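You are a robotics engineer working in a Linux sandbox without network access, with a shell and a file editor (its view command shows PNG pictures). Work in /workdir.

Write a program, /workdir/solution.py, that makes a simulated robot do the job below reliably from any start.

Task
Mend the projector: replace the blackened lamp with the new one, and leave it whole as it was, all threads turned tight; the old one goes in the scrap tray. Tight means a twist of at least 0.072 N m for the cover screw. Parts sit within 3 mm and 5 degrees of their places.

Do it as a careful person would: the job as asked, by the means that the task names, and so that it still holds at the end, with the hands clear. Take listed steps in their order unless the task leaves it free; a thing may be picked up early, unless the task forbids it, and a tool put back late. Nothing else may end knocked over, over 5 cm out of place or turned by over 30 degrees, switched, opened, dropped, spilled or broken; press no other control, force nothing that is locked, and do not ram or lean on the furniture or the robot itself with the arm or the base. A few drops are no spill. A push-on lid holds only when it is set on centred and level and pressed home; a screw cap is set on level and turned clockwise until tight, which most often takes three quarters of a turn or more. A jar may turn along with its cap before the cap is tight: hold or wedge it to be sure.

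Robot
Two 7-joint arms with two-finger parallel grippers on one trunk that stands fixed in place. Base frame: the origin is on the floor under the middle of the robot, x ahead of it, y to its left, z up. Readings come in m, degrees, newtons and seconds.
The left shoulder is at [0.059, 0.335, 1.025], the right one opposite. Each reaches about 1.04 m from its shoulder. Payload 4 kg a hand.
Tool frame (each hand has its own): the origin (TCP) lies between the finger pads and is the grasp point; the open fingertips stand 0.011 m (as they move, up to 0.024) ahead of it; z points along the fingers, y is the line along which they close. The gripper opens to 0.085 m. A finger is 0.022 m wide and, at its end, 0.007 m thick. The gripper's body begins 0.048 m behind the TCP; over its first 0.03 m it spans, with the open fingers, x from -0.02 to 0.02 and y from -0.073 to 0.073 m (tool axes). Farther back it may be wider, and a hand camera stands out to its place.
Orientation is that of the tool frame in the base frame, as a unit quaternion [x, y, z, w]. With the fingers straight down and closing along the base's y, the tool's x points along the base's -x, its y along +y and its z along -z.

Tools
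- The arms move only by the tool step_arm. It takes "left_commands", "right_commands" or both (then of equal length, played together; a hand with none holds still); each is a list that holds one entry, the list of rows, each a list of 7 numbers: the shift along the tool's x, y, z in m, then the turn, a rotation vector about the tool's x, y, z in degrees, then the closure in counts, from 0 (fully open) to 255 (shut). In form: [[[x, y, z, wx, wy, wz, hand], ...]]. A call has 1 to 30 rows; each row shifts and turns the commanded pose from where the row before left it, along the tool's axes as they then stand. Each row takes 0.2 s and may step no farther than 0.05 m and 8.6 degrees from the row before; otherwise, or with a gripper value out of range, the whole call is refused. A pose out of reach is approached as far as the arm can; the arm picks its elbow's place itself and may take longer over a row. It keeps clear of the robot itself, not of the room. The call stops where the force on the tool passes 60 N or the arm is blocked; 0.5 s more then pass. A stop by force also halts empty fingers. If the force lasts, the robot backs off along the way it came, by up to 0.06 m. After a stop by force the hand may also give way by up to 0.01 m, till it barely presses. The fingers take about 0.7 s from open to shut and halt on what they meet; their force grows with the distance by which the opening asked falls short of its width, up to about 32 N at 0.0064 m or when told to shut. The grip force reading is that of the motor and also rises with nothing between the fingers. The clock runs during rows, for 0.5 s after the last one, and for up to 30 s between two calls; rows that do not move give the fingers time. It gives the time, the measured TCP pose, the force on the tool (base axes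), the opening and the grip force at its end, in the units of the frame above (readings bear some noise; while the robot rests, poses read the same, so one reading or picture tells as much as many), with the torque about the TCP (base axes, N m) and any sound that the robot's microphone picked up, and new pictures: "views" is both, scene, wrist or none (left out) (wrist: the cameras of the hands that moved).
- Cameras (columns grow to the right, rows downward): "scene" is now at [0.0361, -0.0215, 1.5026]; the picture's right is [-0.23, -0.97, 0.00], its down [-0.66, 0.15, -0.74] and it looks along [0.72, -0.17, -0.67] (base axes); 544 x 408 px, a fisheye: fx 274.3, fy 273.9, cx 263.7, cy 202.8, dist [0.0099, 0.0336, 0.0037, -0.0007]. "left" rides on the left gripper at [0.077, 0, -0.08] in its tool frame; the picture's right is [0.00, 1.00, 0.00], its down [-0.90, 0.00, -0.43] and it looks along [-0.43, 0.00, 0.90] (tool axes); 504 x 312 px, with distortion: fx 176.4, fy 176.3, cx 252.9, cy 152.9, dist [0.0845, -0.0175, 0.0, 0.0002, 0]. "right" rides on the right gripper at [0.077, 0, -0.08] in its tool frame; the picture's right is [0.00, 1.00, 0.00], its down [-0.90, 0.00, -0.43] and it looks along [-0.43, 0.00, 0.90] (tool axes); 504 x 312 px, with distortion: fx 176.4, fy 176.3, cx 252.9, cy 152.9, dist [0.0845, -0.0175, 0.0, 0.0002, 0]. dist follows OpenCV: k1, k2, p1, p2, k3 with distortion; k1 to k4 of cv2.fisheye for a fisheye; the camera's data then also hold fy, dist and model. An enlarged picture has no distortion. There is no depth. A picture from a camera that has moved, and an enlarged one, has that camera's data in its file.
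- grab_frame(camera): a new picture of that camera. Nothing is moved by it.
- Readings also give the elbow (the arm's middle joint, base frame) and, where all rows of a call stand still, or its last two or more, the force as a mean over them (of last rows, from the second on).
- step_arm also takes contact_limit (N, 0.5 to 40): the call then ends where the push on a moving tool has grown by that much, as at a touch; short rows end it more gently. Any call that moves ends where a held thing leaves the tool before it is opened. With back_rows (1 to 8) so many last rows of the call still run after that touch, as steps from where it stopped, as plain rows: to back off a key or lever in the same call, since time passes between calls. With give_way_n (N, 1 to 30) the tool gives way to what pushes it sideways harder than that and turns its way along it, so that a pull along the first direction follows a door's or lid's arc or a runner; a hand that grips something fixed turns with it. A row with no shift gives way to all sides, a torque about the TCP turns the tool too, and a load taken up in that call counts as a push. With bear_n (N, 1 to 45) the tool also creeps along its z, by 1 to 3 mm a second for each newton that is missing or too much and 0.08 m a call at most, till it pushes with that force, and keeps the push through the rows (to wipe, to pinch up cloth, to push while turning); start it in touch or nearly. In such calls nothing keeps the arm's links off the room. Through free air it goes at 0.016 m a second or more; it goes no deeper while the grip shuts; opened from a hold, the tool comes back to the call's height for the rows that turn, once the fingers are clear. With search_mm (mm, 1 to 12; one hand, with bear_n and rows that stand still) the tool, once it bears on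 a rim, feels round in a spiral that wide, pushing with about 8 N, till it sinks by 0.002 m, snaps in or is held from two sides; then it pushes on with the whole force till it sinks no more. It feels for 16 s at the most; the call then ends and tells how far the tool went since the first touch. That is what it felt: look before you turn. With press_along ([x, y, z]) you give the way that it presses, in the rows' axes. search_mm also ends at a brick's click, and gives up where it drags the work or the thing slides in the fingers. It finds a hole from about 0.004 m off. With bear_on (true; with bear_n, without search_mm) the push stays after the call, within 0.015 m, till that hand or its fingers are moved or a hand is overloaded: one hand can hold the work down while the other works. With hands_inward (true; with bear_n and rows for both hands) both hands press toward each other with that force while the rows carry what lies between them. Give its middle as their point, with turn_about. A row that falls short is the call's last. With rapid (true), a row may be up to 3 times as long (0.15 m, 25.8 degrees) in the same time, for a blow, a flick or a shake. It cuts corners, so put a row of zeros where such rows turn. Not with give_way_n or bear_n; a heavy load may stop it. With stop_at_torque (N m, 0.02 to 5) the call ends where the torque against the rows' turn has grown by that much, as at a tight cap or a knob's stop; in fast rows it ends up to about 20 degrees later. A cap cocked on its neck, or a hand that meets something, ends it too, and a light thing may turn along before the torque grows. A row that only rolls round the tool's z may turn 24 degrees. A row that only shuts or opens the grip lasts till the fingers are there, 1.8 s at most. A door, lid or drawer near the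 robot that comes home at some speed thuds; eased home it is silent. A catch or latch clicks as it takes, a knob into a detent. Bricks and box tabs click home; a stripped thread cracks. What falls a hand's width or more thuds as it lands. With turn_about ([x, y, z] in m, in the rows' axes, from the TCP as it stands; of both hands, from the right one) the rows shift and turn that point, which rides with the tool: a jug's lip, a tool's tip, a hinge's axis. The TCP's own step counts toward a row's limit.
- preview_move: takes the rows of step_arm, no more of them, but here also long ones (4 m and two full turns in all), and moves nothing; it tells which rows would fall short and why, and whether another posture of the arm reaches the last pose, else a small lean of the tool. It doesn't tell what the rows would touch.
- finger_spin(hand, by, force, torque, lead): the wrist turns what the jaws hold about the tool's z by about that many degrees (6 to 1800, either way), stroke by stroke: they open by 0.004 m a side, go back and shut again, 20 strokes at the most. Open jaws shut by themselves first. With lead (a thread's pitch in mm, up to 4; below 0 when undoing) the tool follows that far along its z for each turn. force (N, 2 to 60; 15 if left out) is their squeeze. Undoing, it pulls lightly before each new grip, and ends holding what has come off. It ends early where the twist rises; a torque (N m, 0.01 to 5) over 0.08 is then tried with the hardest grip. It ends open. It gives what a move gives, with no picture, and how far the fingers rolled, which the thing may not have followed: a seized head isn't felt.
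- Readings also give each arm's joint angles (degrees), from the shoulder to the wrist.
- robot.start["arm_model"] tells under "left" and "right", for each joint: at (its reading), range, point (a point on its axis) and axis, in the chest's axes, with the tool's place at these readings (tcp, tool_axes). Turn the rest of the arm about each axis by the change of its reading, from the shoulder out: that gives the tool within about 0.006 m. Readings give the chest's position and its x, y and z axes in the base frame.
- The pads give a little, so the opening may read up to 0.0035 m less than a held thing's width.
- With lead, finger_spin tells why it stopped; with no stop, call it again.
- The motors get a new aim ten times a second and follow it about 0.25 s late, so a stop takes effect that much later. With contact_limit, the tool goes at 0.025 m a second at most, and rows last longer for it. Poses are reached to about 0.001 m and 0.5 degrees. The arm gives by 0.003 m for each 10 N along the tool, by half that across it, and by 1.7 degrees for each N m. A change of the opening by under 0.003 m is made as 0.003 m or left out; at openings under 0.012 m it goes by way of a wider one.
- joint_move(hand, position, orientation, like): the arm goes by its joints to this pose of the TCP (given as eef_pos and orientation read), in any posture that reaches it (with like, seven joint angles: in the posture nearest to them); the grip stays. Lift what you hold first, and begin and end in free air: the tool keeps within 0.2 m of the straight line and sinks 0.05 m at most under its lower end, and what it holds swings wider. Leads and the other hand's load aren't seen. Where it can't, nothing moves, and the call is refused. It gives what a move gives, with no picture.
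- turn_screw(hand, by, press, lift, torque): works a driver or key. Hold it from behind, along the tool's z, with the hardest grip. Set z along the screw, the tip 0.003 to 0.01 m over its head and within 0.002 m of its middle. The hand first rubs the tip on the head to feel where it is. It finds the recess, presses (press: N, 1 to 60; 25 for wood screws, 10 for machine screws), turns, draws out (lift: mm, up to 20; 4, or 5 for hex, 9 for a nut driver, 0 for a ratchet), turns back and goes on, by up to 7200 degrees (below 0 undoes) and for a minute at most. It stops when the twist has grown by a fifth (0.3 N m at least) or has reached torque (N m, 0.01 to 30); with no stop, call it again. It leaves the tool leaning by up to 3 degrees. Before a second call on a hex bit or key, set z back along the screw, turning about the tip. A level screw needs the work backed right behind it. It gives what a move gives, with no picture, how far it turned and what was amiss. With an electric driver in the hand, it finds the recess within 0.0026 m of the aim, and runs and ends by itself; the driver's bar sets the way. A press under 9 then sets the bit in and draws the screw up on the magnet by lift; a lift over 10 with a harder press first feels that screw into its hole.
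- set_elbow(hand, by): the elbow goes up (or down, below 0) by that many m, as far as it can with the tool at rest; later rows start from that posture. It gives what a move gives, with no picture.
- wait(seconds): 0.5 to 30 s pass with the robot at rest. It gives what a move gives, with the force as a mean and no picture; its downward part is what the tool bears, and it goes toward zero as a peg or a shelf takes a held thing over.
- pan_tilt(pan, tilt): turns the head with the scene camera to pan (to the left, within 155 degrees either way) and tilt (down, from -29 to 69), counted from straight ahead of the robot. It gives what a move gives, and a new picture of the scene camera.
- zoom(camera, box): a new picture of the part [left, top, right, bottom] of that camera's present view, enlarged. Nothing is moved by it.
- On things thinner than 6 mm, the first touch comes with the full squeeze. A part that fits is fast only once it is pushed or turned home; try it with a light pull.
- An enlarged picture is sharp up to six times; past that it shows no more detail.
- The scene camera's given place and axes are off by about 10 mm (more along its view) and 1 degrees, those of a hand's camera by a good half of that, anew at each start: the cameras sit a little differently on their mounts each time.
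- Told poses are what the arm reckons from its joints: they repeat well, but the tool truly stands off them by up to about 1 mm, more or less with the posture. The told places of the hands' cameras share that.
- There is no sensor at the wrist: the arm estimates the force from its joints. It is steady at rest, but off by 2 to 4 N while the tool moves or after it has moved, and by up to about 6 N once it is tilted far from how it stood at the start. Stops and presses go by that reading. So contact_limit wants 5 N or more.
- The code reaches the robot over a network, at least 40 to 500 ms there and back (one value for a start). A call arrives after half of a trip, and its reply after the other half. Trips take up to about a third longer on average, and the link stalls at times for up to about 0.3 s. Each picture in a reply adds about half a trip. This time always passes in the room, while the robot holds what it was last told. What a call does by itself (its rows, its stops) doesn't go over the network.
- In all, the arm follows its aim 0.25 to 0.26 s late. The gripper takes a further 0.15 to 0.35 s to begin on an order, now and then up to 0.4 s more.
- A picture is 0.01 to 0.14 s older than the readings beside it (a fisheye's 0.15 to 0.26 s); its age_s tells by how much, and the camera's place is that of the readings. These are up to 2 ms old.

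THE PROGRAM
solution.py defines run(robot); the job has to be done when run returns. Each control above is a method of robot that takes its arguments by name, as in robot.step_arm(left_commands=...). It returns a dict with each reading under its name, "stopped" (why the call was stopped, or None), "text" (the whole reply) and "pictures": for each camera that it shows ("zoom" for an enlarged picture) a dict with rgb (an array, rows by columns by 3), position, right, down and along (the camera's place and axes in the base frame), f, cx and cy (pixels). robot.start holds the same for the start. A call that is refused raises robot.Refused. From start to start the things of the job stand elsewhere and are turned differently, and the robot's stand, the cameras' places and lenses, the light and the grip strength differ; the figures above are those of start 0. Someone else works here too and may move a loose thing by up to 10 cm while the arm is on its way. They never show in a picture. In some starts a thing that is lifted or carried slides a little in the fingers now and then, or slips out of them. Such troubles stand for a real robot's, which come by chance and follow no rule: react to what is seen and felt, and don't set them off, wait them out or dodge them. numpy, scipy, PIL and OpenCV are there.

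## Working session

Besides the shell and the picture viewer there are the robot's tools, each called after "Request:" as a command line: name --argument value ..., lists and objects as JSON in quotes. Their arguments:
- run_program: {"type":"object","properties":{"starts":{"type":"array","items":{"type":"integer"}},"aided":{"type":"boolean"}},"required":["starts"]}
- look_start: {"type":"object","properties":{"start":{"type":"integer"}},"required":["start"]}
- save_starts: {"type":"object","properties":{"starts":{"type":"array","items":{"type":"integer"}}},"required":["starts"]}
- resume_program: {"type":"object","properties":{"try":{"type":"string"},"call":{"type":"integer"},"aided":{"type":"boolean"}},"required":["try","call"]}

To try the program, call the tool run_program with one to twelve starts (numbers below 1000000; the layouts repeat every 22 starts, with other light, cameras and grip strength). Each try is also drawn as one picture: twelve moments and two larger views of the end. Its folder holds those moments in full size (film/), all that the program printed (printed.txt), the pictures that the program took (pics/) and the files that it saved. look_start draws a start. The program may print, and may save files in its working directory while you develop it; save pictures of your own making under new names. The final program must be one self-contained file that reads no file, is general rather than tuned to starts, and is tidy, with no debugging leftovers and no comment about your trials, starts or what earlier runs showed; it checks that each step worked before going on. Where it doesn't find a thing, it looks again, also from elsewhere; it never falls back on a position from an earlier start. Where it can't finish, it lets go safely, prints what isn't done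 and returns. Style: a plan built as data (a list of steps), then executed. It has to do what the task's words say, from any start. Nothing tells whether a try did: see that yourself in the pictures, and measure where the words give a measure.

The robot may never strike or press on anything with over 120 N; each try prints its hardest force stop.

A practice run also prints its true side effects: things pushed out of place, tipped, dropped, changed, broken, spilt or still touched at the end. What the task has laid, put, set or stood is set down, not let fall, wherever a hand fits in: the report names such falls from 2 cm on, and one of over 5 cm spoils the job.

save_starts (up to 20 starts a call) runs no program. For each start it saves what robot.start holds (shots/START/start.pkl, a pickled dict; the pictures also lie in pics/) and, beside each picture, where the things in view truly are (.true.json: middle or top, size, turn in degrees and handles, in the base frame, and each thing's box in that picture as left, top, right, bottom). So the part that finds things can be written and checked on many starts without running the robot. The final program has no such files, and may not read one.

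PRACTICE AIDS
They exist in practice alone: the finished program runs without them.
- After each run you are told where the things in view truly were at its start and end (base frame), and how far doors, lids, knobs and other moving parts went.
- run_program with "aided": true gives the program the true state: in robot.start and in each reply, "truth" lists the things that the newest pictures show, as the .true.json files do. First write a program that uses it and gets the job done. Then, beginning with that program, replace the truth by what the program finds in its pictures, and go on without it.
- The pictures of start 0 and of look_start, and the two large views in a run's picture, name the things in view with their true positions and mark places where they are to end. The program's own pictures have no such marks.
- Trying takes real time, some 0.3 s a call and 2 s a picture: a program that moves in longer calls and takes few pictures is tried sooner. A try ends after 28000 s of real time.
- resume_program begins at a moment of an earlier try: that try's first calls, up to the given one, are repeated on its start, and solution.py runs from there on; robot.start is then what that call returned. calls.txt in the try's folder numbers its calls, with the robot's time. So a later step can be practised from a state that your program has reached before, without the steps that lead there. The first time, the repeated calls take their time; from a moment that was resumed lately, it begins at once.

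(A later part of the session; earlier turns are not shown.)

```bash
cd /workdir; wc -l src/*; cat src/00_head.py src/10_parts.py
```

```text
   115 src/00_head.py
   269 src/10_parts.py
   247 src/20_vision.py
   355 src/30_arm.py
   494 src/40_bench.py
   569 src/50_job.py
    64 src/60_plan.py
  2113 total
"""Replace the projector's blackened lamp with the new one.

The head camera finds the parts and the hand cameras measure them, both by matching known outlines.  The stubby
screwdriver breaks the cover screws loose and gives them their last, tight turn; the fingers spin them out and in.
While the cover is off, the screws stand in the two hollow pegs on the board.

Lengths are in metres and angles in degrees.  A pose is a 4 x 4 matrix, in the base frame unless said otherwise.
"""
from collections import namedtuple
from functools import lru_cache
from itertools import product

import cv2
import numpy as np
from scipy.linalg import block_diag
from scipy.ndimage import map_coordinates
from scipy.spatial import ConvexHull
from scipy.spatial.transform import Rotation


class Trouble(Exception):
    """A step did not work."""


# ---------------------------------------------------------------------------------------------------- geometry

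X, Y, Z = np.eye(3)
MM = 0.001


def frame(position=(0, 0, 0), axes=np.eye(3)):
    pose = np.eye(4)
    pose[:3, :3], pose[:3, 3] = axes, position
    return pose


def turn(vector):
    """The pose that turns by a rotation vector."""
    return frame(axes=Rotation.from_rotvec(vector, degrees=True).as_matrix())


def turn_of(pose):
    return Rotation.from_matrix(pose[:3, :3]).as_rotvec(degrees=True)


def turned_about(pose, point, vector):
    return frame(point) @ turn(vector) @ frame(-np.asarray(point)) @ pose


def shifted(pose, by):
    return frame(by) @ pose


def at_least(pose, height):
    return shifted(pose, max(height - pose[2, 3], 0) * Z)


def inverse(pose):
    return np.linalg.inv(pose)


def apply(pose, points):
    return np.asarray(points) @ pose[:3, :3].T + pose[:3, 3]


def unit(vector):
    return vector / (np.linalg.norm(vector, axis=-1, keepdims=True) + 1e-12)


def distance(a, b):
    return float(np.linalg.norm(np.subtract(a, b)))


def level_distance(a, b):
    return np.linalg.norm(np.subtract(a, b)[..., :2], axis=-1)


def angle_between(a, b):
    return np.degrees(np.arccos(np.clip(np.sum(unit(a) * unit(b), axis=-1), -1, 1)))


def swing_between(a, b):
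    """The least rotation vector that takes direction a to direction b."""
    return unit(np.cross(a, b)) * angle_between(a, b)


def bearing(vector):
    return np.degrees(np.arctan2(vector[1], vector[0]))


def wrapped(angle, period=360):
    return (angle + period / 2) % period - period / 2


def pointing(heading, tilt=0, roll=0):
    """A hand that points down, leans by tilt towards heading and is rolled; unrolled, its camera trails."""
    return frame(axes=Rotation.from_euler("ZYZ", [heading, 180 - tilt, roll], degrees=True).as_matrix())


def gap_between(a, b):
    """How far apart two boxes are at least; each is given by its eight corners."""
    sides_a, sides_b = unit(a[[1, 2, 4]] - a[0]), unit(b[[1, 2, 4]] - b[0])
    axes = np.vstack([sides_a, sides_b, unit(np.cross(sides_a[:, None], sides_b).reshape(9, 3))])
    a, b = a @ axes.T, b @ axes.T
    return np.maximum(a.min(axis=0) - b.max(axis=0), b.min(axis=0) - a.max(axis=0)).max()


def freedom(shifts, turns, axes=np.eye(3)):
    """How far a pose may be off: in millimetres along each axis, and in degrees about it."""
    return block_diag(axes * shifts * MM, axes * np.radians(turns))


def is_near(pose, other, within, degrees):
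    error = inverse(pose) @ other
    return np.linalg.norm(error[:3, 3]) < within and np.linalg.norm(turn_of(error)) < degrees


# ---------------------------------------------------------------------------------------------------- the parts

# A tint is a mix of red, green and blue that is higher on a shape than round it.
DARK, LIGHT = (-.33, -.33, -.33), (.33, .33, .33)
RED, AMBER, BLUE, STEEL = (.8, -1, 0), (.4, 0, -.9), (-1, -.4, 1.2), (1.3, 0, -1)
ANY, HIDES = None, ()  # any edge will do; the shape only hides others
FOREIGN = "foreign"  # any hue that differs from the surface round about


class Shape:
    """A convex body or patch, or a single edge with the tint on its right.  Its points are given in millimetres."""

    def __init__(self, points, tint):
        self.points, self.tint = MM * np.array(points, float), tint
        self.box = np.array(list(product(*zip(self.points.min(axis=0), self.points.max(axis=0)))))
        self.solid = np.linalg.matrix_rank(self.points - self.points[0], 1e-6) == 3
        if self.solid:
            self.faces = np.unique(ConvexHull(self.points).equations.round(7), axis=0) + [0, 0, 0, 0.1 * MM]

    def hides(self, eye, points):
        if not self.solid:
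            return np.zeros(len(points), bool)
        start, end = self.faces @ np.append(eye, 1), points @ self.faces[:, :3].T + self.faces[:, 3]
        crossing = start / (start - end + 1e-15)
        enters = np.where(start > 0, np.where(end < 0, crossing, 1), 0).max(axis=1)
        return enters < np.where((start <= 0) & (end > 0), crossing, 1).min(axis=1)


def in_sight(eye, points, in_the_way):
    """Which of the points can be seen past the (shapes, pose) pairs."""
    seen = np.ones(len(points), bool)
    for shapes, pose in in_the_way:
        back = inverse(pose)
        local_eye, local_points = apply(back, eye), apply(back, points)
        for shape in shapes:
            seen &= ~shape.hides(local_eye, local_points)
    return seen


def lathe(profile, tint, at=(0, 0), squareness=2):
    """A body round the z axis, from (height, radius) pairs."""
    angles = np.linspace(0, 2 * np.pi, 32, endpoint=False)
    ring = np.stack([np.cos(angles), np.sin(angles)], axis=1)
    ring = ring / np.linalg.norm(ring, squareness, axis=1, keepdims=True)
    return Shape([(*(at + radius * way), height) for height, radius in profile for way in ring], tint)


def block(xs, ys, zs, tint=HIDES):
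    return Shape(list(product(xs, ys, zs)), tint)


def mirrored(tint, *edges):
    """The edges, and their images on the other side of y = 0."""
    return [Shape(ends, tint) for a, b in edges for ends in ([a, b], np.multiply([b, a], [1, -1, 1]))]


def middle_of(shapes):
    corners = np.vstack([shape.box for shape in shapes])
    return (corners.min(axis=0) + corners.max(axis=0)) / 2


def radius_of(shapes):
    return np.linalg.norm(np.vstack([shape.points for shape in shapes]) - middle_of(shapes), axis=1).max()


# The open fingers as their own camera sees them, in the tool frame.
FINGER_RIMS = mirrored(
    DARK, [(9.56, -49.3, 9.38), (9.56, -43.7, 9.38)], [(6, -42.5, 11), (-5, -42.5, 11)],
    [(-10.91, -42.5, 3), (-10.91, -42.5, -24)], [(-10.91, -43.5, -26.25), (-10.91, -46, -26.25)],
    [(7, -55.77, -22), (7, -55.77, -11)], [(7, -68.44, -33.77), (7, -62.34, -31.56)])
FINGER_SEAMS = mirrored(
    DARK, [(10.91, -43.95, -23), (10.91, -43.95, 4)], [(10.91, -48.9, -26.36), (10.91, -45.1, -26.36)],
    [(10.91, -49.05, -8), (10.91, -49.05, -24)])

# The projector and all that sits in it share one frame: on the deck, under the middle of the lamp; the lens is to -x.
DECK_HEIGHT, COVER_TOP = 0.0672, 0.0763
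POSTS = [(36.5, 15), (-36.5, -15)]
GATE = block((-73, -66), (-52, 52), (-5, 73))
PROJECTOR = [
    block((-136, 58), (-58, 58), (-57, -5), BLUE), block((-132, -73), (-30, 30), (-5, 59), BLUE), GATE,
    block((-179, -132), (-19, 19), (15, 53), DARK), lathe([(0, 15.1), (12.9, 15.1)], HIDES),
    *[lathe([(0, 4.5), (72, 4.5)], HIDES, at) for at in POSTS]]
DECK = [
    block((-45.4, 45.4), (-23, 23), [0], STEEL), lathe([(12.9, 15.1)], ANY), lathe([(12.9, 8.4)], DARK),
    *[lathe([(72, 4.5)], ANY, at) for at in POSTS], *[shape for shape in PROJECTOR if shape.tint is HIDES]]
COVER = [
    block((-49.9, 49.9), (-27, 27), (-4.7, 76.3), ANY),
    *[block((x - 1.48, x + 1.48), (-16.9, 16.9), [76.3], DARK) for x in 7.755 * np.arange(-2.5, 3)],
    *[block((-33.6, 33.6), [y], (z - 1.6, z + 1.6), DARK) for y in (-27, 27) for z in 42.2 + 8 * np.arange(-2, 3)]]
SHIELD = [lathe([(0, 19.5), (17.5, 19.5)], DARK), lathe([(17.5, 19.5), (44.6, 19.5)], ANY),
          lathe([(44.6, 19.5), (65.7, 19.5), (66, 18.3)], DARK)]
LAMP_ENDS = [lathe([(0, 6.2), (0.6, 7.75), (16.1, 7.75)], AMBER),
             lathe([(48.9, 12.35), (52.7, 12.35), (55.5, 9.2), (57, 3)], ANY)]
BULB = [(16.1, 9.7), (19.1, 12.35), (48.9, 12.35)]
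QUADRANTS = list(product((-1, 1), (-1, 1)))
TRAY = [Shape([(sx * x, sy * y, z) for x, y in ((70, 45), (65, 50)) for sx, sy in QUADRANTS for z in (0, 25)], RED)]
LEAFLET = [block((-150, 150), (-210, 210), (-5, 0), LIGHT)]

# The two hollow pegs for the screws, from between their tops, and the rest of the board that they stand on.
PEG_SPOTS = [(-22.6, 0), (22.6, 0)]
PEGS = [lathe([(-12, 8.15), (0, 8.15)], ANY, at) for at in PEG_SPOTS]
PEG_TOPS = [lathe([(0, 8.15)], ANY, at) for at in PEG_SPOTS]
PEG_HOLES = [lathe([(0, 2.9)], DARK, at) for at in PEG_SPOTS]
BOARD_CORNER = [Shape([(63, 45, -12), end], ANY) for end in ((-45, 45, -12), (63, -30, -12))]
BOARD = [block((-207, 63), (-215, 45), [-12], ANY),
         *[lathe([(-12, 13.8), (0, 13.8)], ANY, (x, 0)) for x in (-159.5, -90)],
         *[lathe([(0, 8.9)], DARK, (x, 0)) for x in (-159.5, -90)]]

# The screwdriver, from its tip along z.
DRIVER = [
    lathe([(0, 1), (1.5, 2.2), (3.4, 2.9), (15.4, 2.9)], DARK), lathe([(15.4, 2.8), (42.5, 2.8)], HIDES),
    lathe([(42.5, 7), (43.8, 12.3), (45.5, 13.7), (54, 12.6)], RED, squareness=2.4),
    lathe([(54, 12.6), (63.3, 16.7), (77.9, 17.4), (88.9, 16.3)], DARK, squareness=2.4),
    lathe([(88.9, 16.3), (90, 14.6), (92.9, 8.8), (95.4, 1)], RED, squareness=2.4)]
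# Its bit, as it shows from behind the handle: two shoulders, and the end of the bright shaft.
BIT = mirrored(DARK, [(0, 3.05, 3.6), (0, 3.05, 11)], [(0, 1.5, 0.4), (0, 2.9, 2.6)]) + mirrored(
    LIGHT, [(-2.5, 1.2, 15.4), (-1.4, 2.4, 15.4)], [(-2.8, 0, 15.4), (-2.6, 1.1, 15.4)])

# A cover screw, from under its head: the whole of it, the head's bevelled top and the four lands between its slots.
HEAD_HEIGHT, SHANK_LENGTH, THREAD_LENGTH = 0.0035, 0.007, 0.0028
SCREW = [lathe([(0, 4.5), (2.85, 4.5), (3.5, 3.7)], ANY), lathe([(-7, 1.5), (-6.5, 2), (0, 2)], ANY)]
HEAD_TOP = [lathe([(3.5, 3.7)], ANY), lathe([(2.85, 4.5), (3.5, 3.7)], ANY)]
LAND = [(.65, .65), (2.75, .65), (2.4, 1.5), (2, 2), (1.5, 2.4), (.65, 2.75)]
CROSS = [Shape([(sx * x, sy * y, 3.5) for x, y in LAND], ANY) for sx, sy in QUADRANTS]
MOUTH = [lathe([(0, 2.85)], ANY)]  # of a hole for it
# Its flanks mirror what it rests on: all that shows of a fallen one is what faces up.
SCREW_TOP = [lathe([(3.2, 4.2)], FOREIGN), lathe([(3.5, 3.7)], ANY), lathe([(3.5, 2.75)], ANY)]
SCREW_UNDERSIDE = [lathe([(0, 4.5)], FOREIGN), lathe([(-7, 1.5), (-6.5, 2), (0, 2)], ANY)]
SCREW_SIDE = mirrored(
    FOREIGN, [(-2, 0, -5.8), (-1.4, 1, -5.9)], [(-0.7, 1.85, -5.3), (-0.7, 1.75, -1.9)], [(2.2, 2, 4.2), (3.3, 0, 4.2)],
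    [(-3.9, 2.4, 0), (-3, 3.4, 0.2)], [(-2.6, 3.8, 1.1), (-2.6, 3.9, 3.6)]) + mirrored(
    LIGHT, [(-4.5, 0, 0), (-3.9, 2.25, 0)], [(-4.5, 0, 2.7), (-3.9, 2.25, 2.7)], [(-3.1, 2, 4.1), (-3.7, 0, 4.1)])

# How a thing can rest: its pose over the table, and the turns about the vertical that make it look different.
Stance = namedtuple("Stance", "pose turns")
ALL_ROUND, HALF_ROUND, EVERY_WAY = range(0, 360, 15), range(-90, 90, 10), range(0, 360, 30)

# How it is gripped: its width, the fingers' opening beforehand and the least gap that they need, the height on its
# axis where the pads go and the fingertips' least distance from what it rests on; for when it is not upright, the
# directions of the hand's camera from its axis and the hand's leans, best first; and the last stretch of the way
# down, on which the fingers are meant to touch.
Hold = namedtuple("Hold", "width opening least_gap height floor_gap headings leans touch", defaults=[0])
UPRIGHT_LEANS = (0, 5, -5, 10, -10, 15, -15, 20, -20, 25, -25)
PINCH_LEANS = (20, 25, 30, 15, 35, 40)
LYING_LEANS = (45, 40, 50, 35, 30, 25, 20, 10, 0)
BY_BULB = Hold(0.0247, 0.0407, 0.003, 0.036, 0.003, (180, 0), LYING_LEANS)
BY_BASE = Hold(0.0155, 0.0235, -0.008, 0.006, 0.003, (0,), (50, 45))
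BY_SLEEVE = Hold(0.039, 0.055, 0.003, 0.056, 0.003, (180, 0), LYING_LEANS)
BY_SIDES = Hold(0.054, 0.07, 0.003, 0.054, 0.003, (), ())
BY_HANDLE = Hold(0.035, 0.051, 0.003, 0.0775, 0.007, (180,), (15, 20, 10, 25))
BY_HANDLE_ANYHOW = BY_HANDLE._replace(headings=(180, 0), leans=(0, 10, 20, 30, 40))
BY_HEAD = Hold(0.009, 0.0135, 0.002, 0.0015, 0, (180, 0), (0, 15, 30, 45), 0.007)

FROM_ABOVE = 0.155, (0, 15, 30)  # a camera's distance and its slants
FAIR_MATCH, LIKELY_MATCH, CLEAR_MATCH, SURE_MATCH = 0.45, 0.53, 0.6, 0.75


def resting(height, turns, pitch=0):
    return Stance(frame(height * Z) @ turn(pitch * Y), turns)


def yaw_of(pose):
    return bearing(pose[:3, 1]) - 90


def is_upright(pose):
    return pose[2, 2] > 0.95


class Part:
    def __init__(self, name, shapes, stances, *holds):
        self.name, self.shapes, self.stances, self.holds = name, shapes, stances, holds
        self.middle, self.radius = middle_of(shapes), radius_of(shapes)
        self.pose = None  # while it is not known, or the part is in a hand
        self.home = self.origin = None  # where it was first picked up, and where last
        self.lost_at = None  # where the hand was when it last let go
        self.give = 4 if self.radius > 0.1 else 1.5  # millimetres that a match may raise or lower it
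        self.least_match, self.clarity = CLEAR_MATCH, 0  # the score that it needs to be believed, and the last one
        self.outlook = self.radius + 0.22, (30, 45, 15)  # from how far it is best looked at, and at what slants

    @property
    def centre(self):
        return apply(self.pose, self.middle)

    def places(self, spots, stance, yaws):
        """Its poses when it rests in that stance with its middle over one of the spots."""
        centred = shifted(stance.pose, -apply(stance.pose, self.middle) * [1, 1, 0])
        return [frame(spot) @ turn(yaw * Z) @ centred for spot in spots for yaw in yaws]

    def poses_at(self, spot):
        """The ways in which it can look when it rests on a spot of the table."""
        return [pose for stance in self.stances for pose in self.places([spot], stance, stance.turns)]

    def is_round(self, pose):
        return abs(pose[2, 2]) > 0.95 and len(self.stances[0].turns) == 1

    def slack(self, pose):
        """How far a match may shift and turn it while it rests."""
        return freedom((10, 10, self.give), (0, 0, 0 if self.is_round(pose) else 5))

    def boxes(self, pose):
        return apply(pose, [shape.box for shape in self.shapes if shape.solid])

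    def share_in_sight(self, pose, eye, in_the_way):
        return in_sight(eye, np.vstack(self.boxes(pose)), in_the_way).mean()

    def grip_in(self, hand, pose):
        """Its pose in the frame of a hand that takes it.  What is round counts as turned like the hand."""
        return inverse(hand) @ pose @ turn(self.is_round(pose) * yaw_of(inverse(pose) @ hand) * Z)

    def grasps(self, pose, hold):
        """The poses of a hand that holds the part where it rests, each with a cost."""
        if is_upright(pose):
            headings, leans = yaw_of(pose) + np.array(ALL_ROUND if self.is_round(pose) else (0, 180)), UPRIGHT_LEANS
        else:
            headings, leans = bearing(pose[:3, 2]) + np.array(hold.headings), hold.leans
        floor = min(apply(pose, shape.points)[:, 2].min() for shape in self.shapes) + hold.floor_gap
        for (rank, lean), heading in product(enumerate(leans), headings):
            hand = pointing(heading, lean, 180)
            along = hand[:3, 2]
            tips = apply(pose, hold.height * Z) + PAD_DEPTH * along
            tips += along * max(floor + FINGER_HALF * abs(hand[2, 0]) - tips[2], 0) / along[2]
            yield 0.4 * rank, shifted(hand, tips - fingertips_ahead(hold.width) * along)


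class Socket:
    """A hole in a thing; the head of a loose screw in it stands so much over its mouth."""

    def __init__(self, thing, mouth, rise):
        self.thing, self.rise, self.offset = thing, rise, frame(mouth)
        self.places = [frame(mouth + rise * Z) @ turn(yaw * Z) for yaw in ALL_ROUND]

    @property
    def mouth(self):
        return self.thing.pose @ self.offset


class Screw(Part):
    ON_ITS_TIP, ON_ITS_HEAD = resting(SHANK_LENGTH, [0]), resting(HEAD_HEIGHT, [0], 180)
    ON_ITS_SIDE, TOPPLING = resting(0.0042, ALL_ROUND, 68), resting(0.012, ALL_ROUND, 105)
    LEANING_IN_A_HOLE = resting(0.0027, ALL_ROUND, 37)

    def __init__(self, hole, peg):
        super().__init__("cover screw", SCREW, [self.ON_ITS_HEAD, self.ON_ITS_SIDE], BY_HEAD)
        self.give, self.least_match, self.outlook = 0, LIKELY_MATCH, FROM_ABOVE
        self.hole, self.peg = hole, peg
        self.socket = hole  # which of the two it is in, if any
        self.slots = None  # their bearing in the projector's frame, when last seen
        self.driven = 0  # how far the driver has turned it since the fingers last did
        self.seated = None  # how far its head is felt over the cover when it is screwed in

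    def grasps(self, pose, hold):
        """The head goes between the lowest corners of the fingers, which touch what it rests on."""
        head, rise = apply(pose, hold.height * Z), self.socket.rise if self.socket else 0
        floor = apply(pose, self.shapes[0].points)[:, 2].min() - rise
        if self.is_round(pose):
            headings, rolls = ALL_ROUND, [0]
        else:
            headings, rolls = bearing(pose[:3, 2]) + np.array(hold.headings), (0, 6, -6, 12, -12)
        leans = PINCH_LEANS if is_upright(pose) else hold.leans
        for (rank, lean), heading, roll in product(enumerate(leans), headings, rolls):
            hand = turn(roll * pose[:3, 2]) @ pointing(heading, lean, 180)
            height = head[2] - floor - 0.012 * abs(hand[2, 1])
            inward = min(height / max(2 * hand[2, 0], 0.01), 0.0025)
            depth = (inward * hand[2, 0] - height) / hand[2, 2]
            pinched = apply(hand, [inward - FINGER_HALF, 0, fingertips_ahead(hold.width) - depth])
            yield 0.4 * rank + 0.1 * abs(roll), shifted(hand, head - pinched)
```

```bash
cd /workdir; cat src/20_vision.py
```

```text
# ---------------------------------------------------------------------------------------------------- vision

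Match = namedtuple("Match", "pose score")
FAINT_EDGE = 0.012  # a slope of brightness, per pixel, that grain alone can give
UNSEEN = -9999 - 9999j  # the pixel of a point that another thing hides


def foreign(rgb, reach):
    """For each pixel, from 0 to 1: how much its hue differs from the usual one within so many pixels."""
    hue = np.log(0.05 + cv2.GaussianBlur(rgb, (0, 0), 1))
    hue -= hue.mean(axis=2, keepdims=True)
    usual = cv2.medianBlur(np.uint8(np.clip(128.5 + 200 * hue, 0, 255)), 2 * reach + 1)
    return np.tanh(np.linalg.norm(hue - (np.float32(usual) - 128) / 200, axis=2) / 0.1)


class View:
    """An undistorted picture, with the poses of its camera and of the hand or head that took it."""

    def __init__(self, picture, hand, mount):
        self.hand, self.camera = hand, hand @ mount
        self.eye, self.axes = self.camera[:3, 3], self.camera[:3, :3]
        self.f, self.centre = picture["f"], complex(picture["cx"], picture["cy"])
        self.rgb = picture["rgb"].astype(np.float32) / max(picture["rgb"].mean(), 1)
        self.slopes, self.in_the_way = {}, []
        self.heeded = np.ones(self.rgb.shape[:2], np.float32)

    def project(self, points):
        """Pixels as complex numbers: column + 1j * row."""
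        local = (np.asarray(points) - self.eye) @ self.axes
        return self.f * (local[..., 0] + 1j * local[..., 1]) / np.maximum(local[..., 2], MM) + self.centre

    def ray(self, pixel):
        offset = (pixel - self.centre) / self.f
        return unit(self.axes @ [offset.real, offset.imag, 1])

    def shows(self, pixels, margin=0):
        rows, columns = self.rgb.shape[:2]
        return ((pixels.real >= margin) & (pixels.real <= columns - 1 - margin)
                & (pixels.imag >= margin) & (pixels.imag <= rows - 1 - margin))

    def scale(self, point):
        """Pixels per metre at that point."""
        return self.f / max((point - self.eye) @ self.axes[:, 2], MM)

    def overlook(self, shapes, pose, margin):
        """Take no notice of what lies on the shapes, or within the margin round them."""
        for shape in shapes:
            pixels = self.project(apply(pose, shape.points))
            if abs(pixels).max() < 5000:
                hull = cv2.convexHull(np.int32([pixels.real, pixels.imag]).T.copy())
                cv2.fillConvexPoly(self.heeded, hull, 0)
                cv2.polylines(self.heeded, [hull], True, 0, 1 + min(int(2 * margin * self.scale(pose[:3, 3])), 99))

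    def slope(self, tint, blur):
        """The way and steepness in which a tint falls off; for tint None, any change, with its angle doubled."""
        if (tint, blur) not in self.slopes:
            image = foreign(self.rgb, 75) if tint is FOREIGN else self.rgb @ np.float32(tint) if tint else self.rgb
            image = cv2.GaussianBlur(image, (0, 0), blur)
            fall = -(cv2.Sobel(image, -1, 1, 0) + 1j * cv2.Sobel(image, -1, 0, 1)) / 8
            if tint is None:
                square = (fall ** 2).mean(axis=2)
                fall = square / np.sqrt(np.abs(square) + 1e-12)
            self.slopes[tint, blur] = (fall * self.heeded).astype(np.complex64)
        return self.slopes[tint, blur]

    def edges(self, tint, blur):
        """The slope, with all clear edges made equally steep."""
        if (tint, -blur) not in self.slopes:
            fall = self.slope(tint, blur)
            self.slopes[tint, -blur] = fall / np.hypot(np.abs(fall), np.float32(FAINT_EDGE / blur))
        return self.slopes[tint, -blur]


def told_axes(picture):
    return Rotation.from_matrix(np.stack([picture["right"], picture["down"], picture["along"]], axis=1)).as_matrix()


def best(matches):
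    return max(matches, key=lambda match: match.score, default=Match(None, -1))


def ranked(matches):
    return sorted(matches, key=lambda match: -match.score)


def pick_up_pixels(image, pixels):
    return map_coordinates(image, [pixels.imag, pixels.real], order=1)


def outline(view, shapes, pose, spacing):
    """For each tint: points along the outline of its shapes, with their pixels and outward normals."""
    tints, points, normals = [], [], []
    for shape in shapes:
        if shape.tint is HIDES:
            continue
        corners = view.project(apply(pose, shape.points))
        hull = cv2.convexHull(np.float32([corners.real, corners.imag]).T.copy(), returnPoints=False)[:, 0]
        loop = np.array([0, 1]) if len(corners) == 2 else np.append(hull, hull[0])
        run = np.append(0, np.cumsum(np.abs(np.diff(corners[loop]))))
        area = abs(np.sum(corners[loop[:-1]].conj() * corners[loop[1:]]).imag) / 2
        if len(corners) > 2 and not shape.solid and area < 1.7 * run[-1]:
            continue  # a patch too thin to be made out
        count = int(np.clip(run[-1] / spacing, 3, 80))
        at = np.interp((np.arange(count) + 0.5) * run[-1] / count, run, np.arange(len(loop)))
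        side = np.minimum(at.astype(int), len(loop) - 2)
        a, b, share = loop[side], loop[side + 1], (at - side)[:, None]
        tints += [shape.tint] * count
        points.append(apply(pose, shape.points[a] * (1 - share) + shape.points[b] * share))
        normals.append(-1j * np.exp(1j * np.angle(corners[b] - corners[a])))
    if not tints:
        return []
    points, normals = np.vstack(points), np.concatenate(normals)
    facing = in_sight(view.eye, points, [(shapes, pose)])
    pixels = np.where(in_sight(view.eye, points, view.in_the_way), view.project(points), UNSEEN)
    groups = {tint: facing & [tint == other for other in tints] for tint in dict.fromkeys(tints)}
    return [(tint, points[group], pixels[group], normals[group]) for tint, group in groups.items() if group.any()]


def agreement(slope, normals, tint):
    return (slope * np.conj(normals if tint else normals ** 2)).real


def score(view, shapes, pose):
    """How well the picture's edges run along the outline: 0 by chance, 1 at best, and less if little of it shows."""
    votes, shown, total = 0, 0, 0
    for tint, _, pixels, normals in outline(view, shapes, pose, 3):
        seen = view.shows(pixels, 2)
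        votes += agreement(pick_up_pixels(view.edges(tint, 1.2), pixels[seen]), normals[seen], tint).sum()
        shown, total = shown + seen.sum(), total + len(pixels)
    return float(votes / max(shown, 0.4 * total, 25))


def slide(view, shapes, pose, reach, blur, normal=Z):
    """The best match that is found by shifting the pose up to reach, in a plane with that normal."""
    middle = apply(pose, middle_of(shapes))
    span = int(reach * view.scale(middle)) + 2
    rows, columns = view.rgb.shape[:2]
    votes, count = np.zeros((2 * span + 1, 2 * span + 1), np.float32), 0
    for tint, _, pixels, normals in outline(view, shapes, pose, 2.5 * blur):
        edges = view.edges(tint, blur)
        count += len(pixels)
        for pixel, weight in zip(np.round(pixels), np.conj(normals if tint else normals ** 2).astype(np.complex64)):
            top, left = int(pixel.imag) - span, int(pixel.real) - span
            r0, r1 = max(top, 0), min(top + 2 * span + 1, rows)
            c0, c1 = max(left, 0), min(left + 2 * span + 1, columns)
            if r0 < r1 and c0 < c1:
                votes[r0 - top:r1 - top, c0 - left:c1 - left] += (edges[r0:r1, c0:c1] * weight).real
    row, column = np.unravel_index(votes.argmax(), votes.shape)
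    ray = view.ray(view.project(middle) + complex(column - span, row - span))
    moved = view.eye + ray * ((middle - view.eye) @ normal) / (ray @ normal)
    return Match(shifted(pose, moved - middle), float(votes.max()) / max(count, 15))


def fit(views, shapes, pose, slack, reaches=(6, 4, 3, 2, 1.5), pivot=None):
    """Draw the outline onto the nearest edges, looking for them less far in each round."""
    moved = np.zeros(6)
    for reach in reaches:
        about = apply(pose, middle_of(shapes)) if pivot is None else pivot
        steps = np.arange(-reach - 0.5, reach + 0.6, 0.5)
        levers, gaps = [np.zeros((0, 6))], [np.zeros(0)]
        for view in views:
            for tint, points, pixels, normals in outline(view, shapes, pose, 4):
                line = pixels[:, None] + steps * normals[:, None]
                steep = agreement(pick_up_pixels(view.slope(tint, 1.2), line), normals[:, None], tint)
                peak = steep[:, 1:-1].argmax(axis=1) + 1
                before, best, after = (steep[np.arange(len(peak)), peak + k] for k in (-1, 0, 1))
                gap = steps[peak] + 0.25 * (before - after) / np.minimum(before - 2 * best + after, -1e-9)
                good = (best > FAINT_EDGE) & (best >= np.maximum(before, after)) & view.shows(pixels, reach + 2)
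                offset = (pixels - view.centre) / view.f
                push = np.stack([normals.real, normals.imag, -(offset * np.conj(normals)).real], axis=1) @ view.axes.T
                push *= (view.f / np.maximum((points - view.eye) @ view.axes[:, 2], MM))[:, None]
                levers.append(np.hstack([push, np.cross(points - about, push)])[good] @ slack)
                gaps.append(gap[good])
        levers, gaps, step = np.vstack(levers), np.concatenate(gaps), np.zeros(6)
        for _ in range(5):
            weights = 1 / (1 + (3 * (gaps - levers @ step) / reach) ** 2)
            step = np.linalg.solve((levers.T * weights) @ levers + np.eye(6), (levers.T * weights) @ gaps - moved)
        moved += step
        shift, spin = np.split(slack @ step, 2)
        pose = shifted(turned_about(pose, about, np.degrees(spin)), shift)
    return Match(pose, float(np.mean([score(view, shapes, pose) for view in views])))


def locate(view, shapes, guesses, reach, slack):
    """The best match within reach of one of the guesses, the likeliest first; slack gives a pose's freedom."""
    blur = float(np.clip(round(1.5 * MM * view.scale(guesses[0][:3, 3])), 1, 3))
    rough = ranked(slide(view, shapes, guess, reach, blur) for guess in guesses)
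    return best(fit([view], shapes, pose, slack(pose)) for pose in [guesses[0]] + [match.pose for match in rough[:3]])


def spots_round(centre, radius, spacing):
    ticks = spacing * np.arange(-int(radius / spacing), int(radius / spacing) + 1)
    return centre + np.dstack([*np.meshgrid(ticks, ticks), np.zeros((len(ticks),) * 2)])


def sightings(views, part, shapes, centre, radius):
    """Rough matches for a part that rests within radius of a spot, best first.  The last view is the widest."""
    size, found = radius_of(shapes), []
    spacing = max(0.5 * size, 0.07)
    for spot in spots_round(centre, radius + spacing / 2, spacing).reshape(-1, 3):
        poses = part.poses_at(spot)
        middle = apply(poses[0], part.middle)
        margins = [(size + spacing / 2) * view.scale(middle) for view in views[:-1]] + [0]
        view = next((v for v, margin in zip(views, margins) if v.shows(v.project(middle), margin)), None)
        if not view or distance(spot, centre) > radius + spacing / 2:
            continue
        if part.share_in_sight(poses[0], view.eye, view.in_the_way) > 0.3:
            blur = float(np.clip(round(0.06 * size * view.scale(middle)), 1, 3))
            hidden, view.in_the_way = view.in_the_way, []
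            matches = ranked(slide(view, shapes, pose, 0.6 * spacing, blur) for pose in poses)
            found += [(match, view) for match in matches[:2]]
            view.in_the_way = hidden
    found.sort(key=lambda pair: -pair[0].score)
    fitted = [fit([view], shapes, match.pose, part.slack(match.pose), (8, 6, 4, 3, 2)) for match, view in found[:16]]
    distinct = []
    for match in ranked(fitted):
        if all(distance(match.pose[:3, 3], other.pose[:3, 3]) > 0.03 for other in distinct):
            distinct.append(match)
    return distinct


def specks(view, size):
    """The pixels where something so many pixels wide stands out from its surroundings, each with how much it does."""
    image = np.uint8(np.clip(50 * np.log(0.02 + view.rgb) + 160, 0, 255))
    odd = np.tanh(cv2.absdiff(cv2.medianBlur(image, 3), cv2.medianBlur(image, 4 * size + 1)).max(axis=2) / 10)
    merit = cv2.GaussianBlur(odd, (0, 0), size / 4) - 1.5 * cv2.GaussianBlur(odd, (0, 0), size)
    peaks = (merit == cv2.dilate(merit, np.ones((2 * size, 2 * size)))) & (merit * view.heeded > 0.1)
    pixels = np.argwhere(peaks) @ [1j, 1]
    return list(zip(merit[peaks] * view.shows(pixels, size), pixels))


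def bare_room(view, spots, sample):
    """For a grid of spots: how many cells it is to the rim of the plain surface that most of the sample lies on."""
    pixels, image = view.project(spots), np.log(0.02 + cv2.GaussianBlur(view.rgb, (0, 0), 1))
    colours = np.dstack([pick_up_pixels(image[..., channel], pixels) for channel in range(3)])
    edges = pick_up_pixels(np.abs(view.slope(None, 1)), pixels)

    def alike(some, colour, tolerance=0.12):
        return (np.ptp(some - colour, axis=-1) < tolerance) & (abs(some[..., 1] - colour[1]) < 0.35)

    sample = sample & alike(colours, max(colours[sample][::10], key=lambda one: alike(colours[sample], one).sum()))
    usual = np.median(colours[sample], axis=0)
    grain = np.percentile(np.ptp(colours[sample] - usual, axis=-1), 30)
    bare = view.shows(pixels, 3) & alike(colours, usual, 0.015 + 4.3 * grain)
    bare &= edges < 0.02 + 3 * np.median(edges[sample])
    patches = cv2.connectedComponents(cv2.erode(np.uint8(bare), np.ones((3, 3))), connectivity=4)[1]
    return 1 + cv2.distanceTransform(np.uint8((patches > 0) & np.isin(patches, patches[sample])), cv2.DIST_L2, 5)
```

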